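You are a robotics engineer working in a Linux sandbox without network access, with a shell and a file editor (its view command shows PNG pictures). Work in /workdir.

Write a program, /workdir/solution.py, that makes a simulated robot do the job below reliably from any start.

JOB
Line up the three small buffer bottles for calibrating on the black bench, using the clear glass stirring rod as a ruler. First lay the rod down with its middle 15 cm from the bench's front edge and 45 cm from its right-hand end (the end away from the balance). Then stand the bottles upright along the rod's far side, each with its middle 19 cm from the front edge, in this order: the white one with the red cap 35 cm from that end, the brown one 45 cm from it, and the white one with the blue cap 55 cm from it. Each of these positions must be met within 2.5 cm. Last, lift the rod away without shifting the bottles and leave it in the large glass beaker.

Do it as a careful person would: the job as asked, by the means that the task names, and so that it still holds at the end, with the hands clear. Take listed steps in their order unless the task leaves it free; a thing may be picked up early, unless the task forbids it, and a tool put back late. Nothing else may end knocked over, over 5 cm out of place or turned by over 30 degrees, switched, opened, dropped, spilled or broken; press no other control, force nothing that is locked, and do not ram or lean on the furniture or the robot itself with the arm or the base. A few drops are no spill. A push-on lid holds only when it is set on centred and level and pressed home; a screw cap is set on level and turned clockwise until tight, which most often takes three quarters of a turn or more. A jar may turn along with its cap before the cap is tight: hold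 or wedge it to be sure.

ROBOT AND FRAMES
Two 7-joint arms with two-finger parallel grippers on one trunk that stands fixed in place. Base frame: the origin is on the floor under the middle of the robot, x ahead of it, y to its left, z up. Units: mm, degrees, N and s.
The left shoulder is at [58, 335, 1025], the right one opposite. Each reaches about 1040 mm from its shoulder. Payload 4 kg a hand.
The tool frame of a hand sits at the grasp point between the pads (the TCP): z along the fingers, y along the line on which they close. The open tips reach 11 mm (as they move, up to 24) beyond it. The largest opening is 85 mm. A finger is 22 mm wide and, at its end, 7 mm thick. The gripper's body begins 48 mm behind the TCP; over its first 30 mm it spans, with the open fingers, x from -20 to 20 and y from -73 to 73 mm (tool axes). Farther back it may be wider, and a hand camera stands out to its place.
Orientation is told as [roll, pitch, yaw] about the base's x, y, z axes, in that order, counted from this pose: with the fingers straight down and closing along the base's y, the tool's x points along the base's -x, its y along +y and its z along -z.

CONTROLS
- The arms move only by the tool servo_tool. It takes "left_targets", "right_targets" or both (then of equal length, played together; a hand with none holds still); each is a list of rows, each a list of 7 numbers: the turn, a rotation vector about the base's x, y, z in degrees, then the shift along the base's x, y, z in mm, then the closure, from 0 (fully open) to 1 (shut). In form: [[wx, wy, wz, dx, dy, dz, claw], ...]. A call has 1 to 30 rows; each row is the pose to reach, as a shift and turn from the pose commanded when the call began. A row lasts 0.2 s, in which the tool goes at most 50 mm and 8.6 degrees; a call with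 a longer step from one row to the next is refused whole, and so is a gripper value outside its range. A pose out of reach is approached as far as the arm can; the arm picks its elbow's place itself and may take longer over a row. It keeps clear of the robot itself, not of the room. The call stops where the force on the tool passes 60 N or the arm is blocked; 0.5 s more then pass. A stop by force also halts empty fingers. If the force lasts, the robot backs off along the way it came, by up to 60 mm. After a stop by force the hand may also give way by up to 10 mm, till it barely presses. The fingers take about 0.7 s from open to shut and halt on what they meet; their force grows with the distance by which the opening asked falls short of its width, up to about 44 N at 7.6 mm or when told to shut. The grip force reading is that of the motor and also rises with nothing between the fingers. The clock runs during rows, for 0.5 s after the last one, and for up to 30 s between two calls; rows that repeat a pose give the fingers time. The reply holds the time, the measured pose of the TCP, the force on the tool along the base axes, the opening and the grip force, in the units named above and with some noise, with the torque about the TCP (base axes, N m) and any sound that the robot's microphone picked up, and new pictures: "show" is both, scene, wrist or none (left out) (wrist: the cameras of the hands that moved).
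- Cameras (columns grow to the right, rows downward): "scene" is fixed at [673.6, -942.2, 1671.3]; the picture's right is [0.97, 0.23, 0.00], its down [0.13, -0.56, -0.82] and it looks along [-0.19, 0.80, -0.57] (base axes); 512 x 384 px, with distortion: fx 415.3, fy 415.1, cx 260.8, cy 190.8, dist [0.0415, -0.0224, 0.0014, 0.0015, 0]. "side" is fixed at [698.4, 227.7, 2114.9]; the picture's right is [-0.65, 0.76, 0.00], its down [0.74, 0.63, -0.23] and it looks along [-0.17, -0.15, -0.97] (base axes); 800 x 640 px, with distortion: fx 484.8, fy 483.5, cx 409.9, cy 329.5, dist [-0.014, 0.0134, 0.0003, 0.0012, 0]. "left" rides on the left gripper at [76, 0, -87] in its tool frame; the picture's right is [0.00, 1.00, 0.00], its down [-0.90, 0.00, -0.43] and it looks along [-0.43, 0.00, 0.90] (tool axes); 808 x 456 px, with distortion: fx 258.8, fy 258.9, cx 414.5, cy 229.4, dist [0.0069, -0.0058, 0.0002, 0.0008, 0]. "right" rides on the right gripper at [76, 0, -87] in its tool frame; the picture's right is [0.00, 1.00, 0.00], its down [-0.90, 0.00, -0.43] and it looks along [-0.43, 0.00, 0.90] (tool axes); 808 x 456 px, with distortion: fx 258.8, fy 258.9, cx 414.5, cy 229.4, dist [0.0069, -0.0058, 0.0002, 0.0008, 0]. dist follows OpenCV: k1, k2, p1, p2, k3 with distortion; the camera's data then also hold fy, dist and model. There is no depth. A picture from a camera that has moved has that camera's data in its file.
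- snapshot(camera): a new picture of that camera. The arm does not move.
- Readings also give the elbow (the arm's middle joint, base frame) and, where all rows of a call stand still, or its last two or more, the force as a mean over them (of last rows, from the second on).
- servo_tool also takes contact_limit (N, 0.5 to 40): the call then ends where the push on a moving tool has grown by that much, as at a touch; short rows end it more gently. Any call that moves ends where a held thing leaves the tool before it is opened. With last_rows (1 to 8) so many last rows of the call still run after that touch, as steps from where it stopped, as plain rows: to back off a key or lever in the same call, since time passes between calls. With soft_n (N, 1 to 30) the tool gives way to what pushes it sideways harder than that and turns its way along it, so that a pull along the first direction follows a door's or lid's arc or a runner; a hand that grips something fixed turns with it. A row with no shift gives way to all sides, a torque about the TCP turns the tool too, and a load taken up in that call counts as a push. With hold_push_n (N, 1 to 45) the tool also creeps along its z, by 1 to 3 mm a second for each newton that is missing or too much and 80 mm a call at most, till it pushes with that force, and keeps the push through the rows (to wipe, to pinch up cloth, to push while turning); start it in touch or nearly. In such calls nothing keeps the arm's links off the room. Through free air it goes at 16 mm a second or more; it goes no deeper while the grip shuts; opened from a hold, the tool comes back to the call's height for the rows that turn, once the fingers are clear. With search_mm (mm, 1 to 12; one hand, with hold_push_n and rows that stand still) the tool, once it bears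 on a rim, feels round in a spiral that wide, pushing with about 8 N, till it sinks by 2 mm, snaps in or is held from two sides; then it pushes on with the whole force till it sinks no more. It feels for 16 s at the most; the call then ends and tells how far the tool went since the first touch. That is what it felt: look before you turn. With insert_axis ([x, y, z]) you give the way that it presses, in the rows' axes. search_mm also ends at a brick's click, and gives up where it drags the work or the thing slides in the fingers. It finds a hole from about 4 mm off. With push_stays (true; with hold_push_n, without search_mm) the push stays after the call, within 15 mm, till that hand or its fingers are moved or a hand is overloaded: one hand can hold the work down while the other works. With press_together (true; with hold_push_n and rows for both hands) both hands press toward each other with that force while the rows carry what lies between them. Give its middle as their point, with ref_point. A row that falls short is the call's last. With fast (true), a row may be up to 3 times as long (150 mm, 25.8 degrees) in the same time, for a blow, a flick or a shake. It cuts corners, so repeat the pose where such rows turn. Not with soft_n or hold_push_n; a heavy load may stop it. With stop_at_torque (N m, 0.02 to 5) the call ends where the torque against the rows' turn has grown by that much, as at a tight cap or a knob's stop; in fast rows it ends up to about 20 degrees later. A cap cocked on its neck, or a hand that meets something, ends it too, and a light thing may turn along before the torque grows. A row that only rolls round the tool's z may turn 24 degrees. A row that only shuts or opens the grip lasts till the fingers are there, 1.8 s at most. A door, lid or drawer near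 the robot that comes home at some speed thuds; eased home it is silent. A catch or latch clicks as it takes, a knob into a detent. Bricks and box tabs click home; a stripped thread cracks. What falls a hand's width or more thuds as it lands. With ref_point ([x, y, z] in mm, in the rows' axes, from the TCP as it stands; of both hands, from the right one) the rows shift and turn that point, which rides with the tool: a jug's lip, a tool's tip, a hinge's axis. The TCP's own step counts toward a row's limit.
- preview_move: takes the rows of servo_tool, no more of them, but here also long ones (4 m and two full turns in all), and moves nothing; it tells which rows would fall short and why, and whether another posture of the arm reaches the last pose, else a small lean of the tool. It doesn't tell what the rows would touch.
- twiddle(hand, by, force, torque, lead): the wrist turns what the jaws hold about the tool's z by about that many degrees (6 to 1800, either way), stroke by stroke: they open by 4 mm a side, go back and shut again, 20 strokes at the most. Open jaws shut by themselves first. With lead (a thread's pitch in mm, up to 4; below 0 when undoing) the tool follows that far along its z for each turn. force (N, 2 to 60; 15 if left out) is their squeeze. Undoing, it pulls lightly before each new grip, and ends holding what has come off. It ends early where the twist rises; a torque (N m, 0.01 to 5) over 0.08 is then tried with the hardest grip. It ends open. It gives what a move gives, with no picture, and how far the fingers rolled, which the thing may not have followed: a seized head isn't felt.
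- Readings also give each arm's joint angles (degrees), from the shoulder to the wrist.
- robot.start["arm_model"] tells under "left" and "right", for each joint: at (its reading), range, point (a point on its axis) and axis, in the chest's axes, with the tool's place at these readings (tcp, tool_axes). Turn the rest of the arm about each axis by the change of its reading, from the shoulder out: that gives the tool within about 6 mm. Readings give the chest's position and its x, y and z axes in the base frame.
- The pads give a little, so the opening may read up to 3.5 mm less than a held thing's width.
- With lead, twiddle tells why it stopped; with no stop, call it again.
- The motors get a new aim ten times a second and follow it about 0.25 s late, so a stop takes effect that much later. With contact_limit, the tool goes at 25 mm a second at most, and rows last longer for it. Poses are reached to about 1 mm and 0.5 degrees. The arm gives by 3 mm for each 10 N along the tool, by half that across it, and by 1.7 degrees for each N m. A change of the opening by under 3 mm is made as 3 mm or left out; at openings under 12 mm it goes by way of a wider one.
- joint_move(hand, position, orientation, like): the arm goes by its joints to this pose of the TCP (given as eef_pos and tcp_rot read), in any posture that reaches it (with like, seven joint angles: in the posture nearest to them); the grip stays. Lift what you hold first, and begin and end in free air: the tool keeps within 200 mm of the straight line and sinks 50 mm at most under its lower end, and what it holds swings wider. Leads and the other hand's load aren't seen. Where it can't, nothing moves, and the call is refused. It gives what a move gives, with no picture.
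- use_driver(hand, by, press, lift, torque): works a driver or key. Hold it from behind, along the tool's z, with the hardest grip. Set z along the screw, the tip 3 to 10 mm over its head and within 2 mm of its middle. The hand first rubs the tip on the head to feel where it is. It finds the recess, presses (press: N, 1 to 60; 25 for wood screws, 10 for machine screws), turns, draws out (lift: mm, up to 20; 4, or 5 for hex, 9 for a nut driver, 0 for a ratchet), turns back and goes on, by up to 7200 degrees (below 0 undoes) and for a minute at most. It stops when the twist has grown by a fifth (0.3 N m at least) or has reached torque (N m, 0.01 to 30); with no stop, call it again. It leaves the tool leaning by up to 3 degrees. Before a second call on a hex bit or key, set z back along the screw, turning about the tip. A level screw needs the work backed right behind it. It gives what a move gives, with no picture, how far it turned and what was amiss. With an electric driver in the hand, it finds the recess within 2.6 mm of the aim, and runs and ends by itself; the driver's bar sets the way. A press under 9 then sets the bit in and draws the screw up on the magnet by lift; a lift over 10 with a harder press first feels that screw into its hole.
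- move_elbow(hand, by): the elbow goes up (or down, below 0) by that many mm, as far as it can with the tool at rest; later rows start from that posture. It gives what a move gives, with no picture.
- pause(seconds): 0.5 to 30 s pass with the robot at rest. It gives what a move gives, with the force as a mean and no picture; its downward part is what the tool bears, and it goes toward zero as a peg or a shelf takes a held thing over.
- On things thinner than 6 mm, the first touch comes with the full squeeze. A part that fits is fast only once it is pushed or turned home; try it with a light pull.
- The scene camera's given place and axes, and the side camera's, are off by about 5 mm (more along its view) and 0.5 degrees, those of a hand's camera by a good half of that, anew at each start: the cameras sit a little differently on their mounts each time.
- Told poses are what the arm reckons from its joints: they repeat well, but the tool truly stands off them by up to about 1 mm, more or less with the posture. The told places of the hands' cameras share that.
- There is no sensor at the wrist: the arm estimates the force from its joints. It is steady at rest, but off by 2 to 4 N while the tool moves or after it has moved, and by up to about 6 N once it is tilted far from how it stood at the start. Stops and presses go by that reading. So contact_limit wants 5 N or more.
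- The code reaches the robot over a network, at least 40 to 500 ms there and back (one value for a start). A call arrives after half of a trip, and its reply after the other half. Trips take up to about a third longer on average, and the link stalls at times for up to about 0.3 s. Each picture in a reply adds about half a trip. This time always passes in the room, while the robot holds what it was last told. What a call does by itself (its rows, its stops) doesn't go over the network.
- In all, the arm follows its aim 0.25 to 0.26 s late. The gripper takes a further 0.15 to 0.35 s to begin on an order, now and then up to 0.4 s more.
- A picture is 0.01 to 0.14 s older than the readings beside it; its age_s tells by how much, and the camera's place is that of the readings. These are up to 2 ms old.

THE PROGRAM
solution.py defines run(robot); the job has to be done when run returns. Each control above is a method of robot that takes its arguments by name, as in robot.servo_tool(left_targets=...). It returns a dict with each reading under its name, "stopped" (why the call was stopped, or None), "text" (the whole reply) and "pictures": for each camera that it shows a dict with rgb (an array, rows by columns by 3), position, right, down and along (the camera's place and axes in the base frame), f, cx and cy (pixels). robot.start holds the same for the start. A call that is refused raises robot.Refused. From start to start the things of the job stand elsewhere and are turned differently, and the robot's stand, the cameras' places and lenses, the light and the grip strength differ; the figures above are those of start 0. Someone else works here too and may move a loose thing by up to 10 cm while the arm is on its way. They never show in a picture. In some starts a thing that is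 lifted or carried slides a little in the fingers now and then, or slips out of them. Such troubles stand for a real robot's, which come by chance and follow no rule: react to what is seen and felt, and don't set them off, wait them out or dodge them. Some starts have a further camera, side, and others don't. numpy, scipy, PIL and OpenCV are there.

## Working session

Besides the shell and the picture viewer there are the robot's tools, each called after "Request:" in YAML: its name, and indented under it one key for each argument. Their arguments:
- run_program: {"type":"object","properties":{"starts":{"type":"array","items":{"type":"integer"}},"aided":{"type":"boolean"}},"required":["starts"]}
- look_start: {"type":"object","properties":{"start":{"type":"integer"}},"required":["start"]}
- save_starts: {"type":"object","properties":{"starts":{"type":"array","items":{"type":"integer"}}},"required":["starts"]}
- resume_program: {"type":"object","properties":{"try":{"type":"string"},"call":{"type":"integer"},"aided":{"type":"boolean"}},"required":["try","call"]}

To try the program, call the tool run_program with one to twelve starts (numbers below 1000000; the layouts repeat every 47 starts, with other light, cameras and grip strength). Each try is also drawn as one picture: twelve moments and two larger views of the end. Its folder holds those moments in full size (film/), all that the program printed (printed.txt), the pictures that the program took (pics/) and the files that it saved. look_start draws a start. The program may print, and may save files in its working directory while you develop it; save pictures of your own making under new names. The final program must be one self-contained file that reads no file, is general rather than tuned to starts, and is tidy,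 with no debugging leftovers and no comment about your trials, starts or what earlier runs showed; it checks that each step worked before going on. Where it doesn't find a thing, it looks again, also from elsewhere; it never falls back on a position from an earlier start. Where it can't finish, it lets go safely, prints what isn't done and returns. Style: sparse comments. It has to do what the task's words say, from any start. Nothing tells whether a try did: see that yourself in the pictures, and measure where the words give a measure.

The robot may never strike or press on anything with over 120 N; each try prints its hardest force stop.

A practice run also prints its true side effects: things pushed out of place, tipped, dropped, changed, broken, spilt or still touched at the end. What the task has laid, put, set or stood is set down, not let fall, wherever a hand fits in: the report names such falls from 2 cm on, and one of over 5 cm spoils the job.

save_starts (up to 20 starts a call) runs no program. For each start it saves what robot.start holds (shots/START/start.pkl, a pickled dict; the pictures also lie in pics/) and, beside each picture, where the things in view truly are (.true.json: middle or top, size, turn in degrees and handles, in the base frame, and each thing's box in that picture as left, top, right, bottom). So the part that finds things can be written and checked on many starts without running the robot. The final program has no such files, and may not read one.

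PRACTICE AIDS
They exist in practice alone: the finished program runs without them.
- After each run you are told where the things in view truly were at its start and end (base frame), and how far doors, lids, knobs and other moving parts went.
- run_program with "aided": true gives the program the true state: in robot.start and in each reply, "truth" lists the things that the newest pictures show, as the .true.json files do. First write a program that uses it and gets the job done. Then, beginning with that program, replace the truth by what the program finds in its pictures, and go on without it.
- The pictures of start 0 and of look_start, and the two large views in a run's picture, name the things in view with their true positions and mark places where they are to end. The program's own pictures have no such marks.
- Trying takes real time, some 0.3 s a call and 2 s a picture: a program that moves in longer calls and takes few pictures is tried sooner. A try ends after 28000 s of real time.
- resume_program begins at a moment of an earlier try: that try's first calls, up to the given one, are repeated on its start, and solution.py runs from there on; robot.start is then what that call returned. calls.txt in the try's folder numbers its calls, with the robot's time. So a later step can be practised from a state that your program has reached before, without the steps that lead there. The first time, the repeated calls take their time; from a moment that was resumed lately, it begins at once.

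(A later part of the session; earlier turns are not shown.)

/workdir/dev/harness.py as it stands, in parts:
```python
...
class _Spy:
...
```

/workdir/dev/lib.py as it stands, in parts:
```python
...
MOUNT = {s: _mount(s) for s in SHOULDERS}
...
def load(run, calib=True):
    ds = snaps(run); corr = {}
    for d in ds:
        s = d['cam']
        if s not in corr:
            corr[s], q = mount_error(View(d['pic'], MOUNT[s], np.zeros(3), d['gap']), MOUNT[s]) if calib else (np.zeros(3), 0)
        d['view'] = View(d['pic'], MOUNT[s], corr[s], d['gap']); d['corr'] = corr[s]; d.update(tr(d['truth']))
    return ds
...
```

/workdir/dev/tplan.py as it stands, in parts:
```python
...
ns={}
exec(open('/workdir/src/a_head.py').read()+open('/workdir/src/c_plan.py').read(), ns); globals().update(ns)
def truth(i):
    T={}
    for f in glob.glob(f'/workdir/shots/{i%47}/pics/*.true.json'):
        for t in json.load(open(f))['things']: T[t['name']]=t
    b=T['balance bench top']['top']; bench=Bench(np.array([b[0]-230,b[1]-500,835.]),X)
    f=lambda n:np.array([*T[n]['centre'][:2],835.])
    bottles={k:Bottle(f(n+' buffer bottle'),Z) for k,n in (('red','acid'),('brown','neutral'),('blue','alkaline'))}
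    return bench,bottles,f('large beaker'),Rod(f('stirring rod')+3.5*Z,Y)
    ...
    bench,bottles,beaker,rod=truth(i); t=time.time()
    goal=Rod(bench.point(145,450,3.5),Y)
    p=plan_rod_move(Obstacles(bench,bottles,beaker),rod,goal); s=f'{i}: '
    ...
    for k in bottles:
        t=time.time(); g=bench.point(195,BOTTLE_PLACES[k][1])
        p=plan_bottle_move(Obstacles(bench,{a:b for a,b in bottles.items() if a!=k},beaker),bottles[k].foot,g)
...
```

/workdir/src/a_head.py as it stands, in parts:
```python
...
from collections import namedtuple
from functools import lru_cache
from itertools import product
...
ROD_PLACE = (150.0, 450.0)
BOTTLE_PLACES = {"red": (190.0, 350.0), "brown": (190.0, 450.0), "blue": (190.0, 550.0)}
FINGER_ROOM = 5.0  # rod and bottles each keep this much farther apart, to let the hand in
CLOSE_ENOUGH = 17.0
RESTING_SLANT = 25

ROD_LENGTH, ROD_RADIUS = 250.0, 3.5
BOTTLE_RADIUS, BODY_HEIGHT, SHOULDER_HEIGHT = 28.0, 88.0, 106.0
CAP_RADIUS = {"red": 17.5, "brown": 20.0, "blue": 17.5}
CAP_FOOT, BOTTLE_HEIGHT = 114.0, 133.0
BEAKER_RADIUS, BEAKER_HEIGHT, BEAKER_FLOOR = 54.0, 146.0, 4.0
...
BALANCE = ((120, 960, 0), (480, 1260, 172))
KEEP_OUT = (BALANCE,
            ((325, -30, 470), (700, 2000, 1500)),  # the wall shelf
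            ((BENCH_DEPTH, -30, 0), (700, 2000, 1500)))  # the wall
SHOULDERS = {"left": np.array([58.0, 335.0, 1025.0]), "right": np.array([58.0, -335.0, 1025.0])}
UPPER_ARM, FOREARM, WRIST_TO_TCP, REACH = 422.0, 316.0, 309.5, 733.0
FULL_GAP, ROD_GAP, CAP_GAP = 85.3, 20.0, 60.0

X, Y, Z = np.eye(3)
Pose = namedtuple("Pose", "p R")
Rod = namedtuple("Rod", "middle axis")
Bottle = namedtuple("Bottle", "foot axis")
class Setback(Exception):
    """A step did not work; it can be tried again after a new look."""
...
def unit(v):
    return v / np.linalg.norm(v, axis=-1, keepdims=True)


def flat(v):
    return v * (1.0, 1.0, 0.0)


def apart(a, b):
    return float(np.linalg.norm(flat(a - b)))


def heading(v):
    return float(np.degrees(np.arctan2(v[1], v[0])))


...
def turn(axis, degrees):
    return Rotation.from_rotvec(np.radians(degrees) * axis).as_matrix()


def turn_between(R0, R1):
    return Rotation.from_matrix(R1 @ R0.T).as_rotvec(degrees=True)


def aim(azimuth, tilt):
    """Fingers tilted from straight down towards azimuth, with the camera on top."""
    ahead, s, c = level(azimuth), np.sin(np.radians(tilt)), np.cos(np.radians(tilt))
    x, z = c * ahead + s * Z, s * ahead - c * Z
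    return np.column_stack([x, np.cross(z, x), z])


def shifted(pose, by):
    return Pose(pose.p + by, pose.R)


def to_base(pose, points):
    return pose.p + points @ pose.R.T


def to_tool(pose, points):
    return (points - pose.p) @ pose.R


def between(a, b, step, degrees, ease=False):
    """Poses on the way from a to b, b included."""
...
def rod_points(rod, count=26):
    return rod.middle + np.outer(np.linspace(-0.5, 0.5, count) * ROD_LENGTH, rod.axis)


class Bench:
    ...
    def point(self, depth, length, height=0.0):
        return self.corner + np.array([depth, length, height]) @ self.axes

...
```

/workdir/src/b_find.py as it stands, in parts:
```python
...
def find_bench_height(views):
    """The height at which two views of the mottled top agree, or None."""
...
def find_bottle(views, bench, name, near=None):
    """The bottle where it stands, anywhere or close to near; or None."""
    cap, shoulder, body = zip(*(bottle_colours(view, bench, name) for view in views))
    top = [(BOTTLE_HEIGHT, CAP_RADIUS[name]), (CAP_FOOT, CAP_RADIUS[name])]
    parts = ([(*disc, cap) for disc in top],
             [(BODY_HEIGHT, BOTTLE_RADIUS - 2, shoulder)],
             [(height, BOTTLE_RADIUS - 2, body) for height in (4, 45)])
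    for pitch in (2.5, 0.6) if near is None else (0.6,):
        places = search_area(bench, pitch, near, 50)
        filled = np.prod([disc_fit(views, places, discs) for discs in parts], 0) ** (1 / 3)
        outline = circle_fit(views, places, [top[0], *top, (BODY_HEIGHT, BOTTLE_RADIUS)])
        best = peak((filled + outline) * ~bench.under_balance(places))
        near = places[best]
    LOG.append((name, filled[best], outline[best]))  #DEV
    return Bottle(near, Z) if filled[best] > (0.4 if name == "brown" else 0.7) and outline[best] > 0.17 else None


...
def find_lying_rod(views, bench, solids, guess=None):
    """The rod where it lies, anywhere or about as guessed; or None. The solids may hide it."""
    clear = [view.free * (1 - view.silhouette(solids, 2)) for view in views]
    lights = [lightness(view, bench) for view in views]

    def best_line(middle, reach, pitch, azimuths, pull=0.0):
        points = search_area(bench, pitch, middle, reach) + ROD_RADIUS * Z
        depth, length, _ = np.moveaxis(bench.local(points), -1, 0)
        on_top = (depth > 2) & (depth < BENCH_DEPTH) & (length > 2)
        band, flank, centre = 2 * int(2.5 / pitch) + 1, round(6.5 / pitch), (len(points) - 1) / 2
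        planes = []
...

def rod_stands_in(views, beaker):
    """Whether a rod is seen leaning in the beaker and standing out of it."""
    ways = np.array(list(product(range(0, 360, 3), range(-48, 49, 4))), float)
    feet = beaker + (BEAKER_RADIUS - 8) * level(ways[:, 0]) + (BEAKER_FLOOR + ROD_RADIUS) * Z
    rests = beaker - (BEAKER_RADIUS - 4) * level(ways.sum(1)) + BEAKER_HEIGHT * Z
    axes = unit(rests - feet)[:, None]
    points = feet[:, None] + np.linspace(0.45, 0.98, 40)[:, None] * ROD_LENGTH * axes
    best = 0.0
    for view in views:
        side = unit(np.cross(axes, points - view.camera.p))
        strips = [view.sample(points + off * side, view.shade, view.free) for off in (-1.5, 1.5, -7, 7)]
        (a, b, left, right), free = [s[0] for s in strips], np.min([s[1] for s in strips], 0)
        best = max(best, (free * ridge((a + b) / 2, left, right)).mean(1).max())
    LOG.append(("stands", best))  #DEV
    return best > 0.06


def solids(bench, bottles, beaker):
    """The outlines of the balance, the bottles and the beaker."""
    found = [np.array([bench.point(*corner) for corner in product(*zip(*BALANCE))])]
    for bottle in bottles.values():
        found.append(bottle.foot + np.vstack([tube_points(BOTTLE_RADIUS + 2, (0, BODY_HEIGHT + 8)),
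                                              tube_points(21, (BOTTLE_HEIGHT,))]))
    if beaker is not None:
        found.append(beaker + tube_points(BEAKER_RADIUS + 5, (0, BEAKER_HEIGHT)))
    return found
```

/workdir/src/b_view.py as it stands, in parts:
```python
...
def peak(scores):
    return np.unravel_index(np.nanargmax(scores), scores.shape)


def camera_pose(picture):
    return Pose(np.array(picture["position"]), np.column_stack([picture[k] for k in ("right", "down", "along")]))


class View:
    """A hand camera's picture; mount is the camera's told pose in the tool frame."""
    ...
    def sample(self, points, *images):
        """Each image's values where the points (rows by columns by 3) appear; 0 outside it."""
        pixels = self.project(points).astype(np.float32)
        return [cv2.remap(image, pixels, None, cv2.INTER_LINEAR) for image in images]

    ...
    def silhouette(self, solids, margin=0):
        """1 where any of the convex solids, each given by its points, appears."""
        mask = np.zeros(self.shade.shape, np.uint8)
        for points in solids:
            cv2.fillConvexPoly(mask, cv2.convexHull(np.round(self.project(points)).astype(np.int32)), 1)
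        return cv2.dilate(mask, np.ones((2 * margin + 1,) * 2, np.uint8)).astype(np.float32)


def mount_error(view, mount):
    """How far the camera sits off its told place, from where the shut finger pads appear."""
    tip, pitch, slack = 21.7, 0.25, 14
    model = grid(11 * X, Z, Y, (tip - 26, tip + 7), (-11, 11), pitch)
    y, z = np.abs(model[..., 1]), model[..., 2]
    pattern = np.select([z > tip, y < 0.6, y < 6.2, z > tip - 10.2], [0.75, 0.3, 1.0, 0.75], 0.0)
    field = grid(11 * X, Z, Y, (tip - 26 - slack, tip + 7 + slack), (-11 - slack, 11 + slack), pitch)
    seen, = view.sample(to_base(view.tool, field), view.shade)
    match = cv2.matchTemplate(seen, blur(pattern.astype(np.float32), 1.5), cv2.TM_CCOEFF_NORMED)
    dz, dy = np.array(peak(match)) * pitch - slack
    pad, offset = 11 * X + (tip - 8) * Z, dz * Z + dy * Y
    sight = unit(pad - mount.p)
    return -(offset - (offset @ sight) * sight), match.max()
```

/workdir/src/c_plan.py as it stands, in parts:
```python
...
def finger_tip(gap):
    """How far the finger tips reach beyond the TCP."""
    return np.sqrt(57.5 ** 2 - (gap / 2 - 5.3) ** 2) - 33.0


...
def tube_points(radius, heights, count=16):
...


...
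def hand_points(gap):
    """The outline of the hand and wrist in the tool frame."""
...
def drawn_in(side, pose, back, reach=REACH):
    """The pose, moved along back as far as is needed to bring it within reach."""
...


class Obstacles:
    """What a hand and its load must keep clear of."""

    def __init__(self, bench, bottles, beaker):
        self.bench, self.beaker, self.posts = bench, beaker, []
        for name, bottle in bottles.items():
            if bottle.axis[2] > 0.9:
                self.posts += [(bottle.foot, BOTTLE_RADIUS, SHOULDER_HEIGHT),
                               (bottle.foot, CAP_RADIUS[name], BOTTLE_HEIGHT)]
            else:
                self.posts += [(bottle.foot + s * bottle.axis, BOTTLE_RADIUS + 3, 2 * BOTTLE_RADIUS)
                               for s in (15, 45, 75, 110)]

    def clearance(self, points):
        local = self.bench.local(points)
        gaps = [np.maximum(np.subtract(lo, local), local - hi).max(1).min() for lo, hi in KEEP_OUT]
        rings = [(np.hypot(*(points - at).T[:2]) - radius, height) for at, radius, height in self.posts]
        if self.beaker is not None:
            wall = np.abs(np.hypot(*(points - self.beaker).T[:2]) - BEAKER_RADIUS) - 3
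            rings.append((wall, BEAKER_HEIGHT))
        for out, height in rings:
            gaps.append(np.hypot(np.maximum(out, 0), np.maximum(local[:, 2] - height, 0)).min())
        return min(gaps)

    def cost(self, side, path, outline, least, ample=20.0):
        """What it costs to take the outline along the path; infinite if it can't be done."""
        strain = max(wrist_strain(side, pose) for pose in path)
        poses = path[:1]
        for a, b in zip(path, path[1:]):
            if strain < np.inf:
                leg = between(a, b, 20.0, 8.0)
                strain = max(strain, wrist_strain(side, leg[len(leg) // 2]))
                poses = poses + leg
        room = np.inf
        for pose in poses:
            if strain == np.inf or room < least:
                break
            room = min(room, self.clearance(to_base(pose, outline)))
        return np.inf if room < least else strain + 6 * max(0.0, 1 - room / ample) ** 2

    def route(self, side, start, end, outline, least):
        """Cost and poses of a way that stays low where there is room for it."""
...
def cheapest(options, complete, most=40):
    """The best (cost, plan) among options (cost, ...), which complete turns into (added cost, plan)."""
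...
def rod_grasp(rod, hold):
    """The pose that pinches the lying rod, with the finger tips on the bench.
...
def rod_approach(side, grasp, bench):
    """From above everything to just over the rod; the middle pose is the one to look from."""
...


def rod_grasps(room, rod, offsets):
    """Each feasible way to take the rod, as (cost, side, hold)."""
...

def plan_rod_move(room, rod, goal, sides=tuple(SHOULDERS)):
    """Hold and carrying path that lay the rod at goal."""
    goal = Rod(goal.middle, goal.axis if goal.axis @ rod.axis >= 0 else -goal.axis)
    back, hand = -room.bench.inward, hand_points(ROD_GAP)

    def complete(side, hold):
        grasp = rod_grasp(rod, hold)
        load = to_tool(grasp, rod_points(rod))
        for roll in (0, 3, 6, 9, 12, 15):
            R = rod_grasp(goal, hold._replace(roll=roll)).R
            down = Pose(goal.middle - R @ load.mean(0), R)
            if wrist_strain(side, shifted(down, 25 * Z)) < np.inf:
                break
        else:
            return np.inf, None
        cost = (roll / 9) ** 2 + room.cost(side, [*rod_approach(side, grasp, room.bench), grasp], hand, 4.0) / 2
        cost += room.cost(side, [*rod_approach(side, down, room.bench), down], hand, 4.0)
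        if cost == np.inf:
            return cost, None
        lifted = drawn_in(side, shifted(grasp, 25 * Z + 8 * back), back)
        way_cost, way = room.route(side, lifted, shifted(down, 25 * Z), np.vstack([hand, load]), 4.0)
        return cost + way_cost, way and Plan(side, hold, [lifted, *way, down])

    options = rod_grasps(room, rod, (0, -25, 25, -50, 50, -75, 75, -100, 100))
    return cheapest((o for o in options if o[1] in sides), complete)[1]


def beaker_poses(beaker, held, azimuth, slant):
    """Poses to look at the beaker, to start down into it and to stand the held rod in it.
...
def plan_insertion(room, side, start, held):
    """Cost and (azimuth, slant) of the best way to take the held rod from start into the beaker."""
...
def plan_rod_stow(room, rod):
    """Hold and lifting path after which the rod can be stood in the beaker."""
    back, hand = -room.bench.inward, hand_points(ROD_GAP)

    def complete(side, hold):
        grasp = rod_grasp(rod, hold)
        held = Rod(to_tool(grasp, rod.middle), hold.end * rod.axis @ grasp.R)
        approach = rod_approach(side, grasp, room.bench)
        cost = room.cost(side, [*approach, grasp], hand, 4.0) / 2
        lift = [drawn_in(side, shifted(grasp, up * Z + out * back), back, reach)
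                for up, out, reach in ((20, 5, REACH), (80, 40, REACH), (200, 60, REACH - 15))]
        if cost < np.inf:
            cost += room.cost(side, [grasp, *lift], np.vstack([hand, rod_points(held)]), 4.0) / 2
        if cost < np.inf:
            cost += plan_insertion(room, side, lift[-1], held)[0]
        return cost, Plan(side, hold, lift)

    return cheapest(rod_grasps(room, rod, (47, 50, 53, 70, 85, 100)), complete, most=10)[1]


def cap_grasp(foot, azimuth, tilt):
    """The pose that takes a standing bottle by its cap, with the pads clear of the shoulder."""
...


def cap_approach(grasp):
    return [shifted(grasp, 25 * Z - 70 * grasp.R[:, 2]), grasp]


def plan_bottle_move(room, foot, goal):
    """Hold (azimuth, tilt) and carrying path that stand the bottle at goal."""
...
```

```bash
cd /workdir && grep -n "~\|take_rod" runs/010_start13/log.txt | head -14 | cut -c1-150; grep -h "feel_bench" runs/011_start[123]/log.txt | grep "'feel'" | cut -c1-120
python3 - <<'EOF'
s=open('src/b_find.py').read()
s=s.replace('''    for pitch in (2.5, 0.6) if near is None else (0.6,):''','''    enough = 0.45 if name == "brown" and near is not None else 0.7  # from above, its black cap hides it
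    for pitch in (2.5, 0.6) if near is None else (0.6,):''').replace('''filled[best] > (0.4 if name == "brown" else 0.7) and''','filled[best] > enough and')
s=s.replace('def rod_stands_in(views, beaker):','def rod_stands_in(views, beaker, solids):').replace('''        strips = [view.sample(points + off * side, view.shade, view.free) for''','''        clear = view.clear_of(solids)
        strips = [view.sample(points + off * side, view.shade, clear) for''')
s=s.replace("clear = [view.free * (1 - view.silhouette(solids, 2)) for view in views]","clear = [view.clear_of(solids) for view in views]")
s=s[:s.index('def solids(')].rstrip()+'\n'
open('src/b_find.py','w').write(s)

s=open('src/b_view.py').read()
s=s.replace('''        return cv2.dilate(mask, np.ones((2 * margin + 1,) * 2, np.uint8)).astype(np.float32)
''','''        return cv2.dilate(mask, np.ones((2 * margin + 1,) * 2, np.uint8)).astype(np.float32)

    def clear_of(self, solids):
        return self.free * (1 - self.silhouette(solids, 2))
''')
s=s.replace('''from where the shut finger pads appear."""''','''by where the shut finger pads appear; or None."""''')
s=s.replace("    return -(offset - (offset @ sight) * sight), match.max()","    return (offset @ sight) * sight - offset if match.max() > 0.7 else None")
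open('src/b_view.py','w').write(s)

s=open('src/c_plan.py').read()
old=s[s.index('class Obstacles:'):s.index('    def cost(self, side, path')]
new='''class Obstacles:
    """What a hand and its load must keep clear of, and what may hide the rod."""

    def __init__(self, bench, bottles, beaker, rod_in_beaker=False):
        self.bench, self.beaker, self.posts, self.boxes = bench, beaker, [], list(KEEP_OUT)
        for name, bottle in bottles.items():
            if bottle.axis[2] > 0.9:
                self.posts += [(bottle.foot, BOTTLE_RADIUS, SHOULDER_HEIGHT),
                               (bottle.foot, CAP_RADIUS[name], BOTTLE_HEIGHT)]
            else:
                self.posts += [(bottle.foot + s * bottle.axis, BOTTLE_RADIUS + 3, 2 * BOTTLE_RADIUS)
                               for s in (15, 45, 75, 110)]
        if rod_in_beaker:
            self.boxes.append(bench.local(beaker) + [(-95, -95, BEAKER_HEIGHT), (95, 95, 220)])

    def solids(self, with_beaker=True):
        posts, boxes = self.posts, [BALANCE]
        if with_beaker and self.beaker is not None:
            posts, boxes = [*posts, (self.beaker, BEAKER_RADIUS + 3, BEAKER_HEIGHT)], [*boxes, *self.boxes[len(KEEP_OUT):]]
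        return ([at + tube_points(radius + 2, (0, height)) for at, radius, height in posts]
                + [np.array([self.bench.point(*corner) for corner in product(*zip(*box))]) for box in boxes])

    def clearance(self, points):
        local = self.bench.local(points)
        gaps = [np.maximum(np.subtract(lo, local), local - hi).max(1).min() for lo, hi in self.boxes]
        rings = [(np.hypot(*(points - at).T[:2]) - radius, height) for at, radius, height in self.posts]
        if self.beaker is not None:
            wall = np.abs(np.hypot(*(points - self.beaker).T[:2]) - BEAKER_RADIUS) - 3
            rings.append((wall, BEAKER_HEIGHT))
        for out, height in rings:
            gaps.append(np.hypot(np.maximum(out, 0), np.maximum(local[:, 2] - height, 0)).min())
        return min(gaps)

'''
s=s.replace(old,new)
s=s.replace("def plan_rod_move(room, rod, goal, sides=tuple(SHOULDERS)):","def plan_rod_move(room, rod, goal):").replace('''    options = rod_grasps(room, rod, (0, -25, 25, -50, 50, -75, 75, -100, 100))
    return cheapest((o for o in options if o[1] in sides), complete)[1]''','''    return cheapest(rod_grasps(room, rod, (0, -25, 25, -50, 50, -75, 75, -100, 100)), complete)[1]''')
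s=s.replace("(47, 50, 53, 70, 85, 100)","(*range(40, 62, 2), 70, 85, 100)")
s=s.replace('''def cap_approach(grasp):
    return [shifted(grasp, 25 * Z - 70 * grasp.R[:, 2]), grasp]''','''def cap_approach(grasp):
    """From where the bottle is seen aslant, by way of just over its cap, to the grasp."""
    finger = grasp.R[:, 2]
    return [shifted(grasp, 75 * Z - 95 * unit(flat(finger))), shifted(grasp, 14 * Z - 30 * finger), grasp]''')
open('src/c_plan.py','w').write(s)

s=open('src/a_head.py').read()
old=s[s.index('FINGER_ROOM ='):s.index('RESTING_SLANT =')]
s=s.replace(old,'''FINGER_ROOM = 10.0  # the rod goes this much nearer the edge, to let a finger in beside the bottles
CLOSE_ENOUGH = 12.0
''')
s=s.replace('FULL_GAP, ROD_GAP, CAP_GAP = 85.3, 20.0, 60.0\n','FULL_GAP, ROD_GAP, CAP_GAP = 85.3, 20.0, 60.0\nLOOKOUTS = ((580, 230, 1190), (680, 380, 1140), (480, 400, 1190), (490, 180, 1190), (700, 180, 1140))\n')
open('src/a_head.py','w').write(s)
EOF
cat > src/d_arm.py <<'EOF'


# ---------------------------------------------------------------- motion

class Arm:
    def __init__(self, robot, side):
        self.robot, self.side, self.reading = robot, side, robot.start
        self.outward = np.sign(SHOULDERS[side][1])
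        self.opening = self.gap
        self.trail = []  # where the hand has been since it took hold of something
        camera = camera_pose(robot.start["pictures"][side])
        self.mount = Pose(to_tool(self.pose, camera.p), self.pose.R.T @ camera.R)
        self.mount_error = None

    @property
    def pose(self):
        angles = Rotation.from_euler("xyz", self.reading[self.side + "_tcp_rot"], degrees=True)
        return Pose(np.array(self.reading[self.side + "_eef_pos"]), angles.as_matrix() @ np.diag([-1, 1, -1]))

    @property
    def gap(self):
        return self.reading[self.side + "_finger_gap"]

    def play(self, poses, **options):
        """Runs through the poses, one to a row; tells why it was stopped, if it was."""
        claw = float(np.clip(1 - self.opening / FULL_GAP, 0, 1))
        for first in range(0, len(poses), 30):
            now = self.pose
            rows = [[*map(float, (*turn_between(now.R, q.R), *(q.p - now.p))), claw] for q in poses[first:first + 30]]
            try:
                self.reading = self.robot.servo_tool(**{self.side + "_targets": rows}, **options)
            except self.robot.Refused as refusal:
                raise Setback(f"a move was refused: {refusal}")
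            if self.reading["stopped"]:
                return self.reading["stopped"]

    def go(self, *path, step=40.0, **options):
        for pose in path:
            if self.trail:
                self.trail.append(self.pose)
            stopped = self.play(between(self.pose, pose, step, min(7.0, step / 4), ease=True), **options)
            if stopped:
                raise Setback(stopped)
            if np.linalg.norm(self.pose.p - pose.p) > 6 or np.linalg.norm(turn_between(self.pose.R, pose.R)) > 4:
                raise Setback(f"the {self.side} hand fell short of its aim")

    def feel(self, pose, force=6.0, step=1.5):
        """Creeps towards the pose; tells whether something firm stopped the hand on the way."""
        for _ in range(5):
            start = self.pose
            if not self.play(between(start, pose, step, 2.0), contact_limit=force):
                return False
            if np.linalg.norm(self.pose.p - start.p) < 1.5:
                break
        return True

    def grip(self, opening):
        self.opening = opening
        self.play([self.pose])

    def look(self):
        picture = self.robot.snapshot(camera=self.side)["pictures"][self.side]
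        if self.mount_error is None and self.gap < 1:
            self.mount_error = mount_error(View(picture, self.mount, np.zeros(3), self.gap), self.mount)
        return View(picture, self.mount, np.zeros(3) if self.mount_error is None else self.mount_error, self.gap)

    def hover(self, x, y, z):
        """Takes the shut hand to a place on its own side, with the camera over the bench."""
        self.opening = 0.0
        self.go(Pose(np.array([x, y * self.outward, z], float), aim(0, 36)))

    def unwind(self):
        """Turns the camera to the far side, the way that brings the last joint off its end."""
        model = self.robot.start["arm_model"][self.side]
        way = -np.sign(self.reading[self.side + "_joint angles"][6] * model["axis"][6][2])
        if self.pose.R[0, 0] < -0.5:
            self.go(Pose(np.array([470.0, 430.0 * self.outward, 1190.0]), turn(Z, 90 * way) @ self.pose.R))

    def park(self):
        self.hover(390, 540, 1200)
EOF
cat > src/e_job.py <<'EOF'


# ---------------------------------------------------------------- the job

class Job:
    def __init__(self, robot):
        self.arms = {side: Arm(robot, side) for side in SHOULDERS}
        self.bench = self.felt_height = self.rod = self.beaker = None
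        self.bottles, self.stood = {}, {}
        self.lined_up = self.released = self.stowed = False

    def obstacles(self, without=None):
        bottles = {name: bottle for name, bottle in self.bottles.items() if name != without}
        return Obstacles(self.bench, bottles, self.beaker, self.released)

    def arms_in_turn(self):
        """The arm that reaches farther across comes first, so that it gets out of the other's way."""
        return sorted(self.arms.values(), key=lambda arm: arm.pose.p[1] * arm.outward)

    def employ(self, side):
        for arm in self.arms.values():
            if arm.side != side:
                arm.park()
        return self.arms[side]

    def survey(self):
        """Finds everything anew, looking from more and more places until all of it has been seen."""
        views = []
        for lookout in LOOKOUTS:
            for arm in self.arms_in_turn():
                arm.hover(*lookout)
            views += [arm.look() for arm in self.arms.values()]
            if self.bench is None:
                height = self.felt_height or find_bench_height(views[-2:])
                self.bench = height and find_bench(views, height)
            if self.bench is not None and self.locate(views):
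                return
        if self.bench is None:
            raise Setback("the bench was not found")

    def locate(self, views):
        self.bottles = {}
        for name in BOTTLE_PLACES:
            bottle, stood = find_bottle(views, self.bench, name), self.stood.get(name)
            if bottle is not None:
                self.bottles[name] = stood if stood and apart(stood.foot, bottle.foot) < 7 else bottle
        beaker = find_beaker(views, self.bench)
        if beaker is not None:
            self.beaker = beaker
        room = self.obstacles()
        self.stowed = self.released and rod_stands_in(views, self.beaker, room.solids(with_beaker=False))
        self.rod = None if self.stowed else find_lying_rod(views, self.bench, room.solids())
        self.released = self.released and self.rod is None
        return len(self.bottles) == 3 and beaker is not None and (self.stowed or self.rod is not None)

    def feel_bench(self):
        """Takes the bench's height by a light touch at a free spot; its edges are then to be found anew."""
        arm, room = self.employ("right"), self.obstacles()
        spots = [Pose(self.bench.point(depth, length, finger_tip(0)), aim(0, 0))
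                 for depth, length in product((50, 90), (150, 250, 350, 450))]

        def space(pose):
            to_rod = np.hypot(*(rod_points(self.rod) - pose.p).T[:2]).min() if self.rod else np.inf
            return min(room.clearance(to_base(pose, hand_points(0.0))), to_rod, 60.0)

        spot = max(spots, key=space)
        arm.go(shifted(spot, 180 * Z), shifted(spot, 25 * Z))
        touched = arm.feel(shifted(spot, -25 * Z))
        height = arm.pose.p[2] - finger_tip(0)
        arm.go(shifted(spot, 180 * Z))
        self.bench = None
        if not touched:
            raise Setback("the bench top was not where it was seen")
        self.felt_height = height

    def rod_goal(self):
        return Rod(self.bench.point(ROD_PLACE[0] - FINGER_ROOM, ROD_PLACE[1], ROD_RADIUS), self.bench.along)

    def rod_in_place(self):
        return (self.rod is not None and apart(self.rod.middle, self.rod_goal().middle) < CLOSE_ENOUGH
                and abs(self.rod.axis @ self.bench.inward) < 0.05)

    def bottle_in_place(self, name):
        bottle = self.bottles.get(name)
        return (bottle is not None and bottle.axis[2] > 0.9
                and apart(bottle.foot, self.bench.point(*BOTTLE_PLACES[name])) < CLOSE_ENOUGH)

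    def watch_rod(self, arm, slack):
        """The rod's line as the hand sees it now, provided that the rod has stayed where it was."""
        seen = find_lying_rod([arm.look()], self.bench, self.obstacles().solids(), self.rod)
        if seen is not None:
            along = (self.rod.middle - seen.middle) @ seen.axis
            seen = Rod(seen.middle + along * seen.axis, seen.axis)
            if abs(along) < 20 and apart(seen.middle, self.rod.middle) < slack:
                return seen
        raise Setback("the rod is not where it was")

    def watch_bottle(self, arm, name, slack):
        foot = self.bottles[name].foot
        seen = find_bottle([arm.look()], self.bench, name, near=foot)
        if seen is None or apart(seen.foot, foot) > slack:
            raise Setback(f"the {name} bottle is not where it was")
        return seen

    def take_rod(self, plan):
        arm = self.employ(plan.side)
        arm.opening = ROD_GAP
        arm.go(*rod_approach(arm.side, rod_grasp(self.rod, plan.hold), self.bench)[:2])
        self.rod = self.watch_rod(arm, 10)
        grasp = rod_grasp(self.rod, plan.hold)
        _, look, near = rod_approach(arm.side, grasp, self.bench)
        arm.go(look, step=15.0)
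        arm.go(near, step=5.0, contact_limit=10)
        self.watch_rod(arm, 4.5)
        rise = 6.5 * abs(grasp.R[2, 1])  # the lower finger lifts by this as it closes
        arm.feel(shifted(grasp, -3 * Z))
        if arm.pose.p[2] > grasp.p[2] + rise + 3:
            raise Setback("a finger came down on the rod")
        arm.play([Pose(flat(grasp.p) + (arm.pose.p[2] - rise - 0.8) * Z, grasp.R)])
        self.watch_rod(arm, 6)
        arm.grip(0.0)
        if not 3 < arm.gap < 10:
            raise Setback("the fingers missed the rod")
        arm.trail = [arm.pose]
        return arm, grasp

    def set_down(self, arm, pose, opening):
        arm.go(shifted(pose, 14 * Z), step=6.0)
        arm.feel(shifted(pose, -4 * Z))
        arm.grip(opening)
        arm.trail = []

    def lay_rod(self):
        plan = self.rod and plan_rod_move(self.obstacles(), self.rod, self.rod_goal())
        if plan is None:
            return False
        arm, _ = self.take_rod(plan)
        lifted, *way, down = plan.carry
        arm.go(lifted, step=8.0)
        arm.go(*way, step=20.0)
        self.set_down(arm, down, ROD_GAP)
        high, *low = rod_approach(arm.side, down, self.bench)
        arm.go(*low[::-1], step=12.0)
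        arm.go(high)
        return True

    def stand_bottle(self, name):
        goal, bottle = self.bench.point(*BOTTLE_PLACES[name]), self.bottles.get(name)
        plan = bottle and plan_bottle_move(self.obstacles(without=name), bottle.foot, goal)
        if plan is None:
            return False
        arm = self.employ(plan.side)
        arm.opening = CAP_GAP
        arm.go(cap_approach(cap_grasp(bottle.foot, *plan.hold))[0])
        self.bottles[name] = self.watch_bottle(arm, name, 12)
        _, near, grasp = cap_approach(cap_grasp(self.bottles[name].foot, *plan.hold))
        arm.go(near, step=15.0)
        self.watch_bottle(arm, name, 7)
        arm.go(grasp, step=5.0, contact_limit=10)
        self.watch_bottle(arm, name, 7)
        arm.grip(0.0)
        if abs(arm.gap + 1 - 2 * CAP_RADIUS[name]) > 4:
            raise Setback(f"the fingers missed the {name} bottle's cap")
        arm.trail = [arm.pose]
        lifted, *way, down = plan.carry
        arm.go(lifted, step=8.0)
        arm.go(*way, step=20.0)
        self.set_down(arm, down, CAP_GAP)
        self.stood[name] = Bottle(goal, Z)
        arm.go(*cap_approach(down)[1::-1], step=15.0)
        return True

    def stow_rod(self):
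        plan = self.rod and plan_rod_stow(self.obstacles(), self.rod) if self.beaker is not None else None
        if plan is None:
            return False
        arm, grasp = self.take_rod(plan)
        held = Rod(to_tool(grasp, self.rod.middle), plan.hold.end * self.rod.axis @ grasp.R)
        arm.go(plan.carry[0], step=6.0)
        arm.go(*plan.carry[1:], step=20.0)
        above, inside = self.aim_at_beaker(arm, held)
        arm.go(above, step=20.0)
        arm.trail.append(arm.pose)
        arm.feel(inside, force=8.0, step=5.0)
        if arm.pose.p[2] > inside.p[2] + 30:
            raise Setback("the rod did not go down into the beaker")
        self.released = arm.gap > 3
        arm.grip(30.0)
        arm.trail = []
        arm.go(shifted(arm.pose, 15 * Z - 60 * inside.R[:, 2]), step=12.0)
        arm.go(shifted(arm.pose, 70 * Z - 30 * flat(inside.R[:, 2])))
        return True

    def aim_at_beaker(self, arm, held):
        """Takes the held rod to where the hand sees the beaker; gives the poses above and in it."""
        for _ in range(3):
            way = plan_insertion(self.obstacles(), arm.side, arm.pose, held)[1]
            if way is None:
                break
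            arm.go(beaker_poses(self.beaker, held, *way)[0], step=25.0)
            expected, seen = self.beaker, find_beaker([arm.look()], self.bench, near=self.beaker)
            if seen is None:
                break
            self.beaker = seen
            if apart(seen, expected) < 10:
                return beaker_poses(seen, held, *way)[1:]
        raise Setback("there is no clear way into the beaker")

    def withdraw(self, arm):
        """Puts back what the hand still holds and brings the hand up clear of the bench."""
        if arm.trail and arm.gap > 3:
            first, *rest = arm.trail
            arm.trail = []
            arm.go(*rest[:0:-1], step=20.0)
            self.set_down(arm, first, arm.gap + 15)
        arm.trail = []
        start, clear = arm.pose, (self.felt_height or -np.inf) + 200
        if start.p[2] < clear:
            arm.grip(max(arm.opening, arm.gap + 15) if arm.opening < 1 else arm.opening)
            up = clear - start.p[2]
            arm.go(*(drawn_in(arm.side, shifted(start, h * Z), -X) for h in (up / 3, up)), step=15.0)

    def undone(self):
        """What is still to do, in order, as (words, step); a step tells whether it had a way."""
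        steps = [(f"standing the {name} bottle in its place", partial(self.stand_bottle, name))
                 for name in BOTTLE_PLACES if not self.bottle_in_place(name)]
        if not self.lined_up and not self.rod_in_place():
            steps.insert(0, ("laying the rod down as a ruler", self.lay_rod))
        self.lined_up = self.lined_up or not steps
        if not self.stowed:
            steps.append(("leaving the rod in the beaker", self.stow_rod))
        return steps

    def work(self):
        for arm in self.arms.values():
            arm.unwind()
        for _ in range(16):
            try:
                self.survey()
                if self.felt_height is None:
                    self.feel_bench()
                    continue
                steps = self.undone()
                if not any(step() for _, step in steps):
                    break
            except Setback as setback:
                print("Trying again:", setback)
                for arm in self.arms_in_turn():
                    self.withdraw(arm)
        for arm in self.arms_in_turn():
            arm.park()
        for words, _ in self.undone():
            print("Not done:", words)


def run(robot):
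    Job(robot).work()
EOF
sed -i 's/from functools import lru_cache/from functools import lru_cache, partial/' src/a_head.py
cat > dev/check.py <<'EOF'

LOG = []
def second(sc, r):
    sc = sc.copy(); i, j = peak(sc); sc[max(0, i - r):i + r, max(0, j - r):j + r] = -1; return sc.max()
np.set_printoptions(precision=1, suppress=True, linewidth=200)
def _note(*a):
    s = ' '.join('/'.join(x if isinstance(x, str) else f'{x:.2f}' for x in l) for l in LOG); LOG.clear()
    print('      #', *a, '|', s, file=_SPY[0].log, flush=True)
_SPY = []
def _wrap(fn, key):
    def f(*a, **k):
        out = fn(*a, **k); n = key or a[2]; T = _SPY[0].truth.get(n)
        p = out if out is None or n == 'beaker' else out[0]
        e = None if p is None else (p[:2] - T['centre'][:2]) if T else p[:2]
        _note(n, len(a[0]), 'err', e, *( [round(heading(out.axis), 1)] if out is not None and n == 'rod' else []), *([round(float(out.axis[2]), 1)] if out is not None and key is None else []))
        return out
    return f
find_bottle, find_beaker, find_lying_rod = _wrap(find_bottle, None), _wrap(find_beaker, 'beaker'), _wrap(find_lying_rod, 'rod')
_fb = find_bench
def find_bench(views, h):
    b = _fb(views, h); T = _SPY[0].truth.get('bench')
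    _note('bench', b and (b.point(190, 450) - ((T['top'][0] - 40, T['top'][1] - 50, 835) if T else 0))); return b
_rs = rod_stands_in
def rod_stands_in(*a):
    r = _rs(*a); _note('stands', r); return r
_si = Setback.__init__
def _init(self, msg): _si(self, msg); _note('SETBACK', msg)
Setback.__init__ = _init
_run = run
def run(robot):
    _SPY.append(_Spy(robot)); _run(_SPY[0])
EOF
cat > build.sh <<'EOF'
#!/bin/bash
cd /workdir
F="src/a_head.py src/b_view.py src/b_find.py src/c_plan.py src/d_arm.py src/e_job.py"
if [ "$1" = final ]; then cat $F | grep -v '#DEV$' > solution.py; else cat $F dev/harness.py dev/check.py > solution.py; fi
python3 -c "import ast;ast.parse(open('/workdir/solution.py').read())"
EOF
chmod +x build.sh; ./build.sh
python3 - <<'EOF'
s=open('/workdir/dev/lib.py').read()
s=s.replace("corr[s], q = mount_error(View(d['pic'], MOUNT[s], np.zeros(3), d['gap']), MOUNT[s]) if calib else (np.zeros(3), 0)","corr[s] = mount_error(View(d['pic'], MOUNT[s], np.zeros(3), d['gap']), MOUNT[s])")
open('/workdir/dev/lib.py','w').write(s)
s=open('/workdir/dev/tplan.py').read()
s=s.replace("bench.point(145,450,3.5)","bench.point(147,450,3.5)").replace("bench.point(195,","bench.point(197,")
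open('/workdir/dev/tplan.py','w').write(s)
EOF
timeout 560 python3 dev/tplan.py > /tmp/plans.txt; grep -c . /tmp/plans.txt; grep -c NONE /tmp/plans.txt; head -5 /tmp/plans.txt
```

```text
17:17 40.4 r ['take_rod', 'lay_rod'] [787.9, -272.9, 1035.7] [13.1, 0.1, -89.8] F [-0.8, 1.5, -0.7] gap 20.0 q [6, 59, 10, 13, -8, 95, 87]  []
18:18 42.2 r ['take_rod', 'lay_rod'] [830.8, -271.9, 921.2] [13.0, 0.1, -90.0] F [0.2, 0.7, 0.3] gap 20.0 q [6, 69, 9, 13, -8, 85, 87]  []
19:19 snap 5 right ['look', '_rerod', 'take_rod'] {'rod': ([848.0, -197.0, 838.0], 90.0, 0), 'red': ([909.0, -204.0, 900.0], 17.0, 0), 'brown': ([930.
20:20 43.7 r ['take_rod', 'lay_rod'] [830.9, -271.8, 921.7] [13.1, 0.1, -90.0] F [0.7, 1.4, 0.3] gap 20.0 q [6, 68, 9, 14, -8, 85, 87]  []
21:21 46.7 r ['take_rod', 'lay_rod'] [841.7, -272.2, 873.3] [12.6, -0.1, -90.0] F [0.5, -0.2, -1.5] gap 20.0 q [5, 73, 9, 11, -8, 83, 86]  []
22:22 49.8 r ['feel', 'take_rod'] [842.7, -271.5, 863.1] [13.0, 0.1, -90.0] F [-0.9, 1.0, 1.0] gap 20.0 q [6, 72, 9, 15, -8, 80, 87] stopped in row 11
23:23 50.8 r ['take_rod', 'lay_rod'] [842.8, -271.6, 863.1] [13.1, 0.1, -90.0] F [-1.0, 0.8, 3.1] gap 20.0 q [6, 72, 9, 16, -8, 79, 87]  []
24:24 52.2 r ['grip', 'take_rod'] [842.8, -272.2, 860.3] [13.1, 0.1, -90.0] F [-0.6, 1.5, -0.1] gap 0.0 q [6, 72, 9, 16, -8, 79, 87]  []
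33:33 72.4 r ['take_rod', 'lay_rod'] [734.5, -188.4, 1034.9] [5.9, 0.1, -90.2] F [-0.9, 0.9, -1.2] gap 20.0 q [13, 59, 8, 13, -6, 103, 79]  []
34:34 74.2 r ['take_rod', 'lay_rod'] [778.5, -187.5, 920.6] [6.0, -0.1, -89.9] F [0.5, 1.9, -0.6] gap 20.0 q [12, 68, 8, 14, -6, 92, 80]  []
35:35 snap 8 right ['look', '_rerod', 'take_rod'] {'rod': ([783.0, -138.0, 839.0], 90.0, 89), 'red': ([909.0, -204.0, 900.0], 17.0, 0), 'brown': ([930
36:36 75.6 r ['take_rod', 'lay_rod'] [778.9, -188.4, 920.2] [6.0, -0.1, -89.9] F [-0.4, 2.9, -1.8] gap 20.0 q [12, 68, 8, 14, -6, 92, 80]  []
37:37 78.6 r ['take_rod', 'lay_rod'] [781.1, -188.1, 872.4] [6.0, -0.1, -89.9] F [-0.4, 0.9, -1.8] gap 20.0 q [13, 67, 7, 24, -6, 83, 80]  []
38:38 81.7 r ['feel', 'take_rod'] [780.8, -188.1, 861.5] [6.0, -0.1, -89.9] F [-0.9, -0.3, 0.1] gap 20.0 q [13, 68, 7, 25, -6, 82, 80] stopped in row 
10 25.8 r ['feel', 'feel_bench'] [579.6, -250.4, 859.4] [0.0, -0.2, 180.0] F [-0.5, -1.8, 1.4] gap 0.0 q [9, 40, 1, 85, 
10 25.7 r ['feel', 'feel_bench'] [580.4, -250.3, 858.8] [0.2, 0.0, -180.0] F [-1.2, -0.9, 3.0] gap 0.0 q [23, 41, 25, 86
10 26.0 r ['feel', 'feel_bench'] [580.1, -250.2, 859.1] [-0.1, -0.1, 179.9] F [0.1, -1.4, 0.5] gap 0.0 q [10, 40, 3, 85,
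47
0
0: r (1, 0, 0, 0) n3 0.1s | r 11,30 n3 | r 18,30 n3 | l -19,38 n3 | r (1, 50, 0, 3) clr 8 (30, 15) 1.2 1.1s
1: r (1, 25, 0, 6) n3 0.2s | r 9,30 n3 | r 18,38 n3 | l -6,30 n3 | l (1, 50, 0, 3) clr 8 (45, 15) 1.2 0.7s
2: r (1, -50, 0, 0) n3 0.2s | r 13,30 n3 | r 20,38 n3 | l -7,30 n3 | l (1, 50, 0, 3) clr 8 (45, 5) 4.3 0.8s
3: r (1, -75, 0, 0) n3 0.2s | r 12,30 n3 | r 20,38 n3 | l -1,22 n4 | l (1, 50, 0, 3) clr 8 (60, 25) 0.4 0.7s
4: r (1, 0, 0, 0) n3 0.1s | r 10,30 n3 | r 16,30 n3 | l -11,30 n3 | r (1, 50, 0, 3) clr 8 (90, 25) 0.0 0.8s
```

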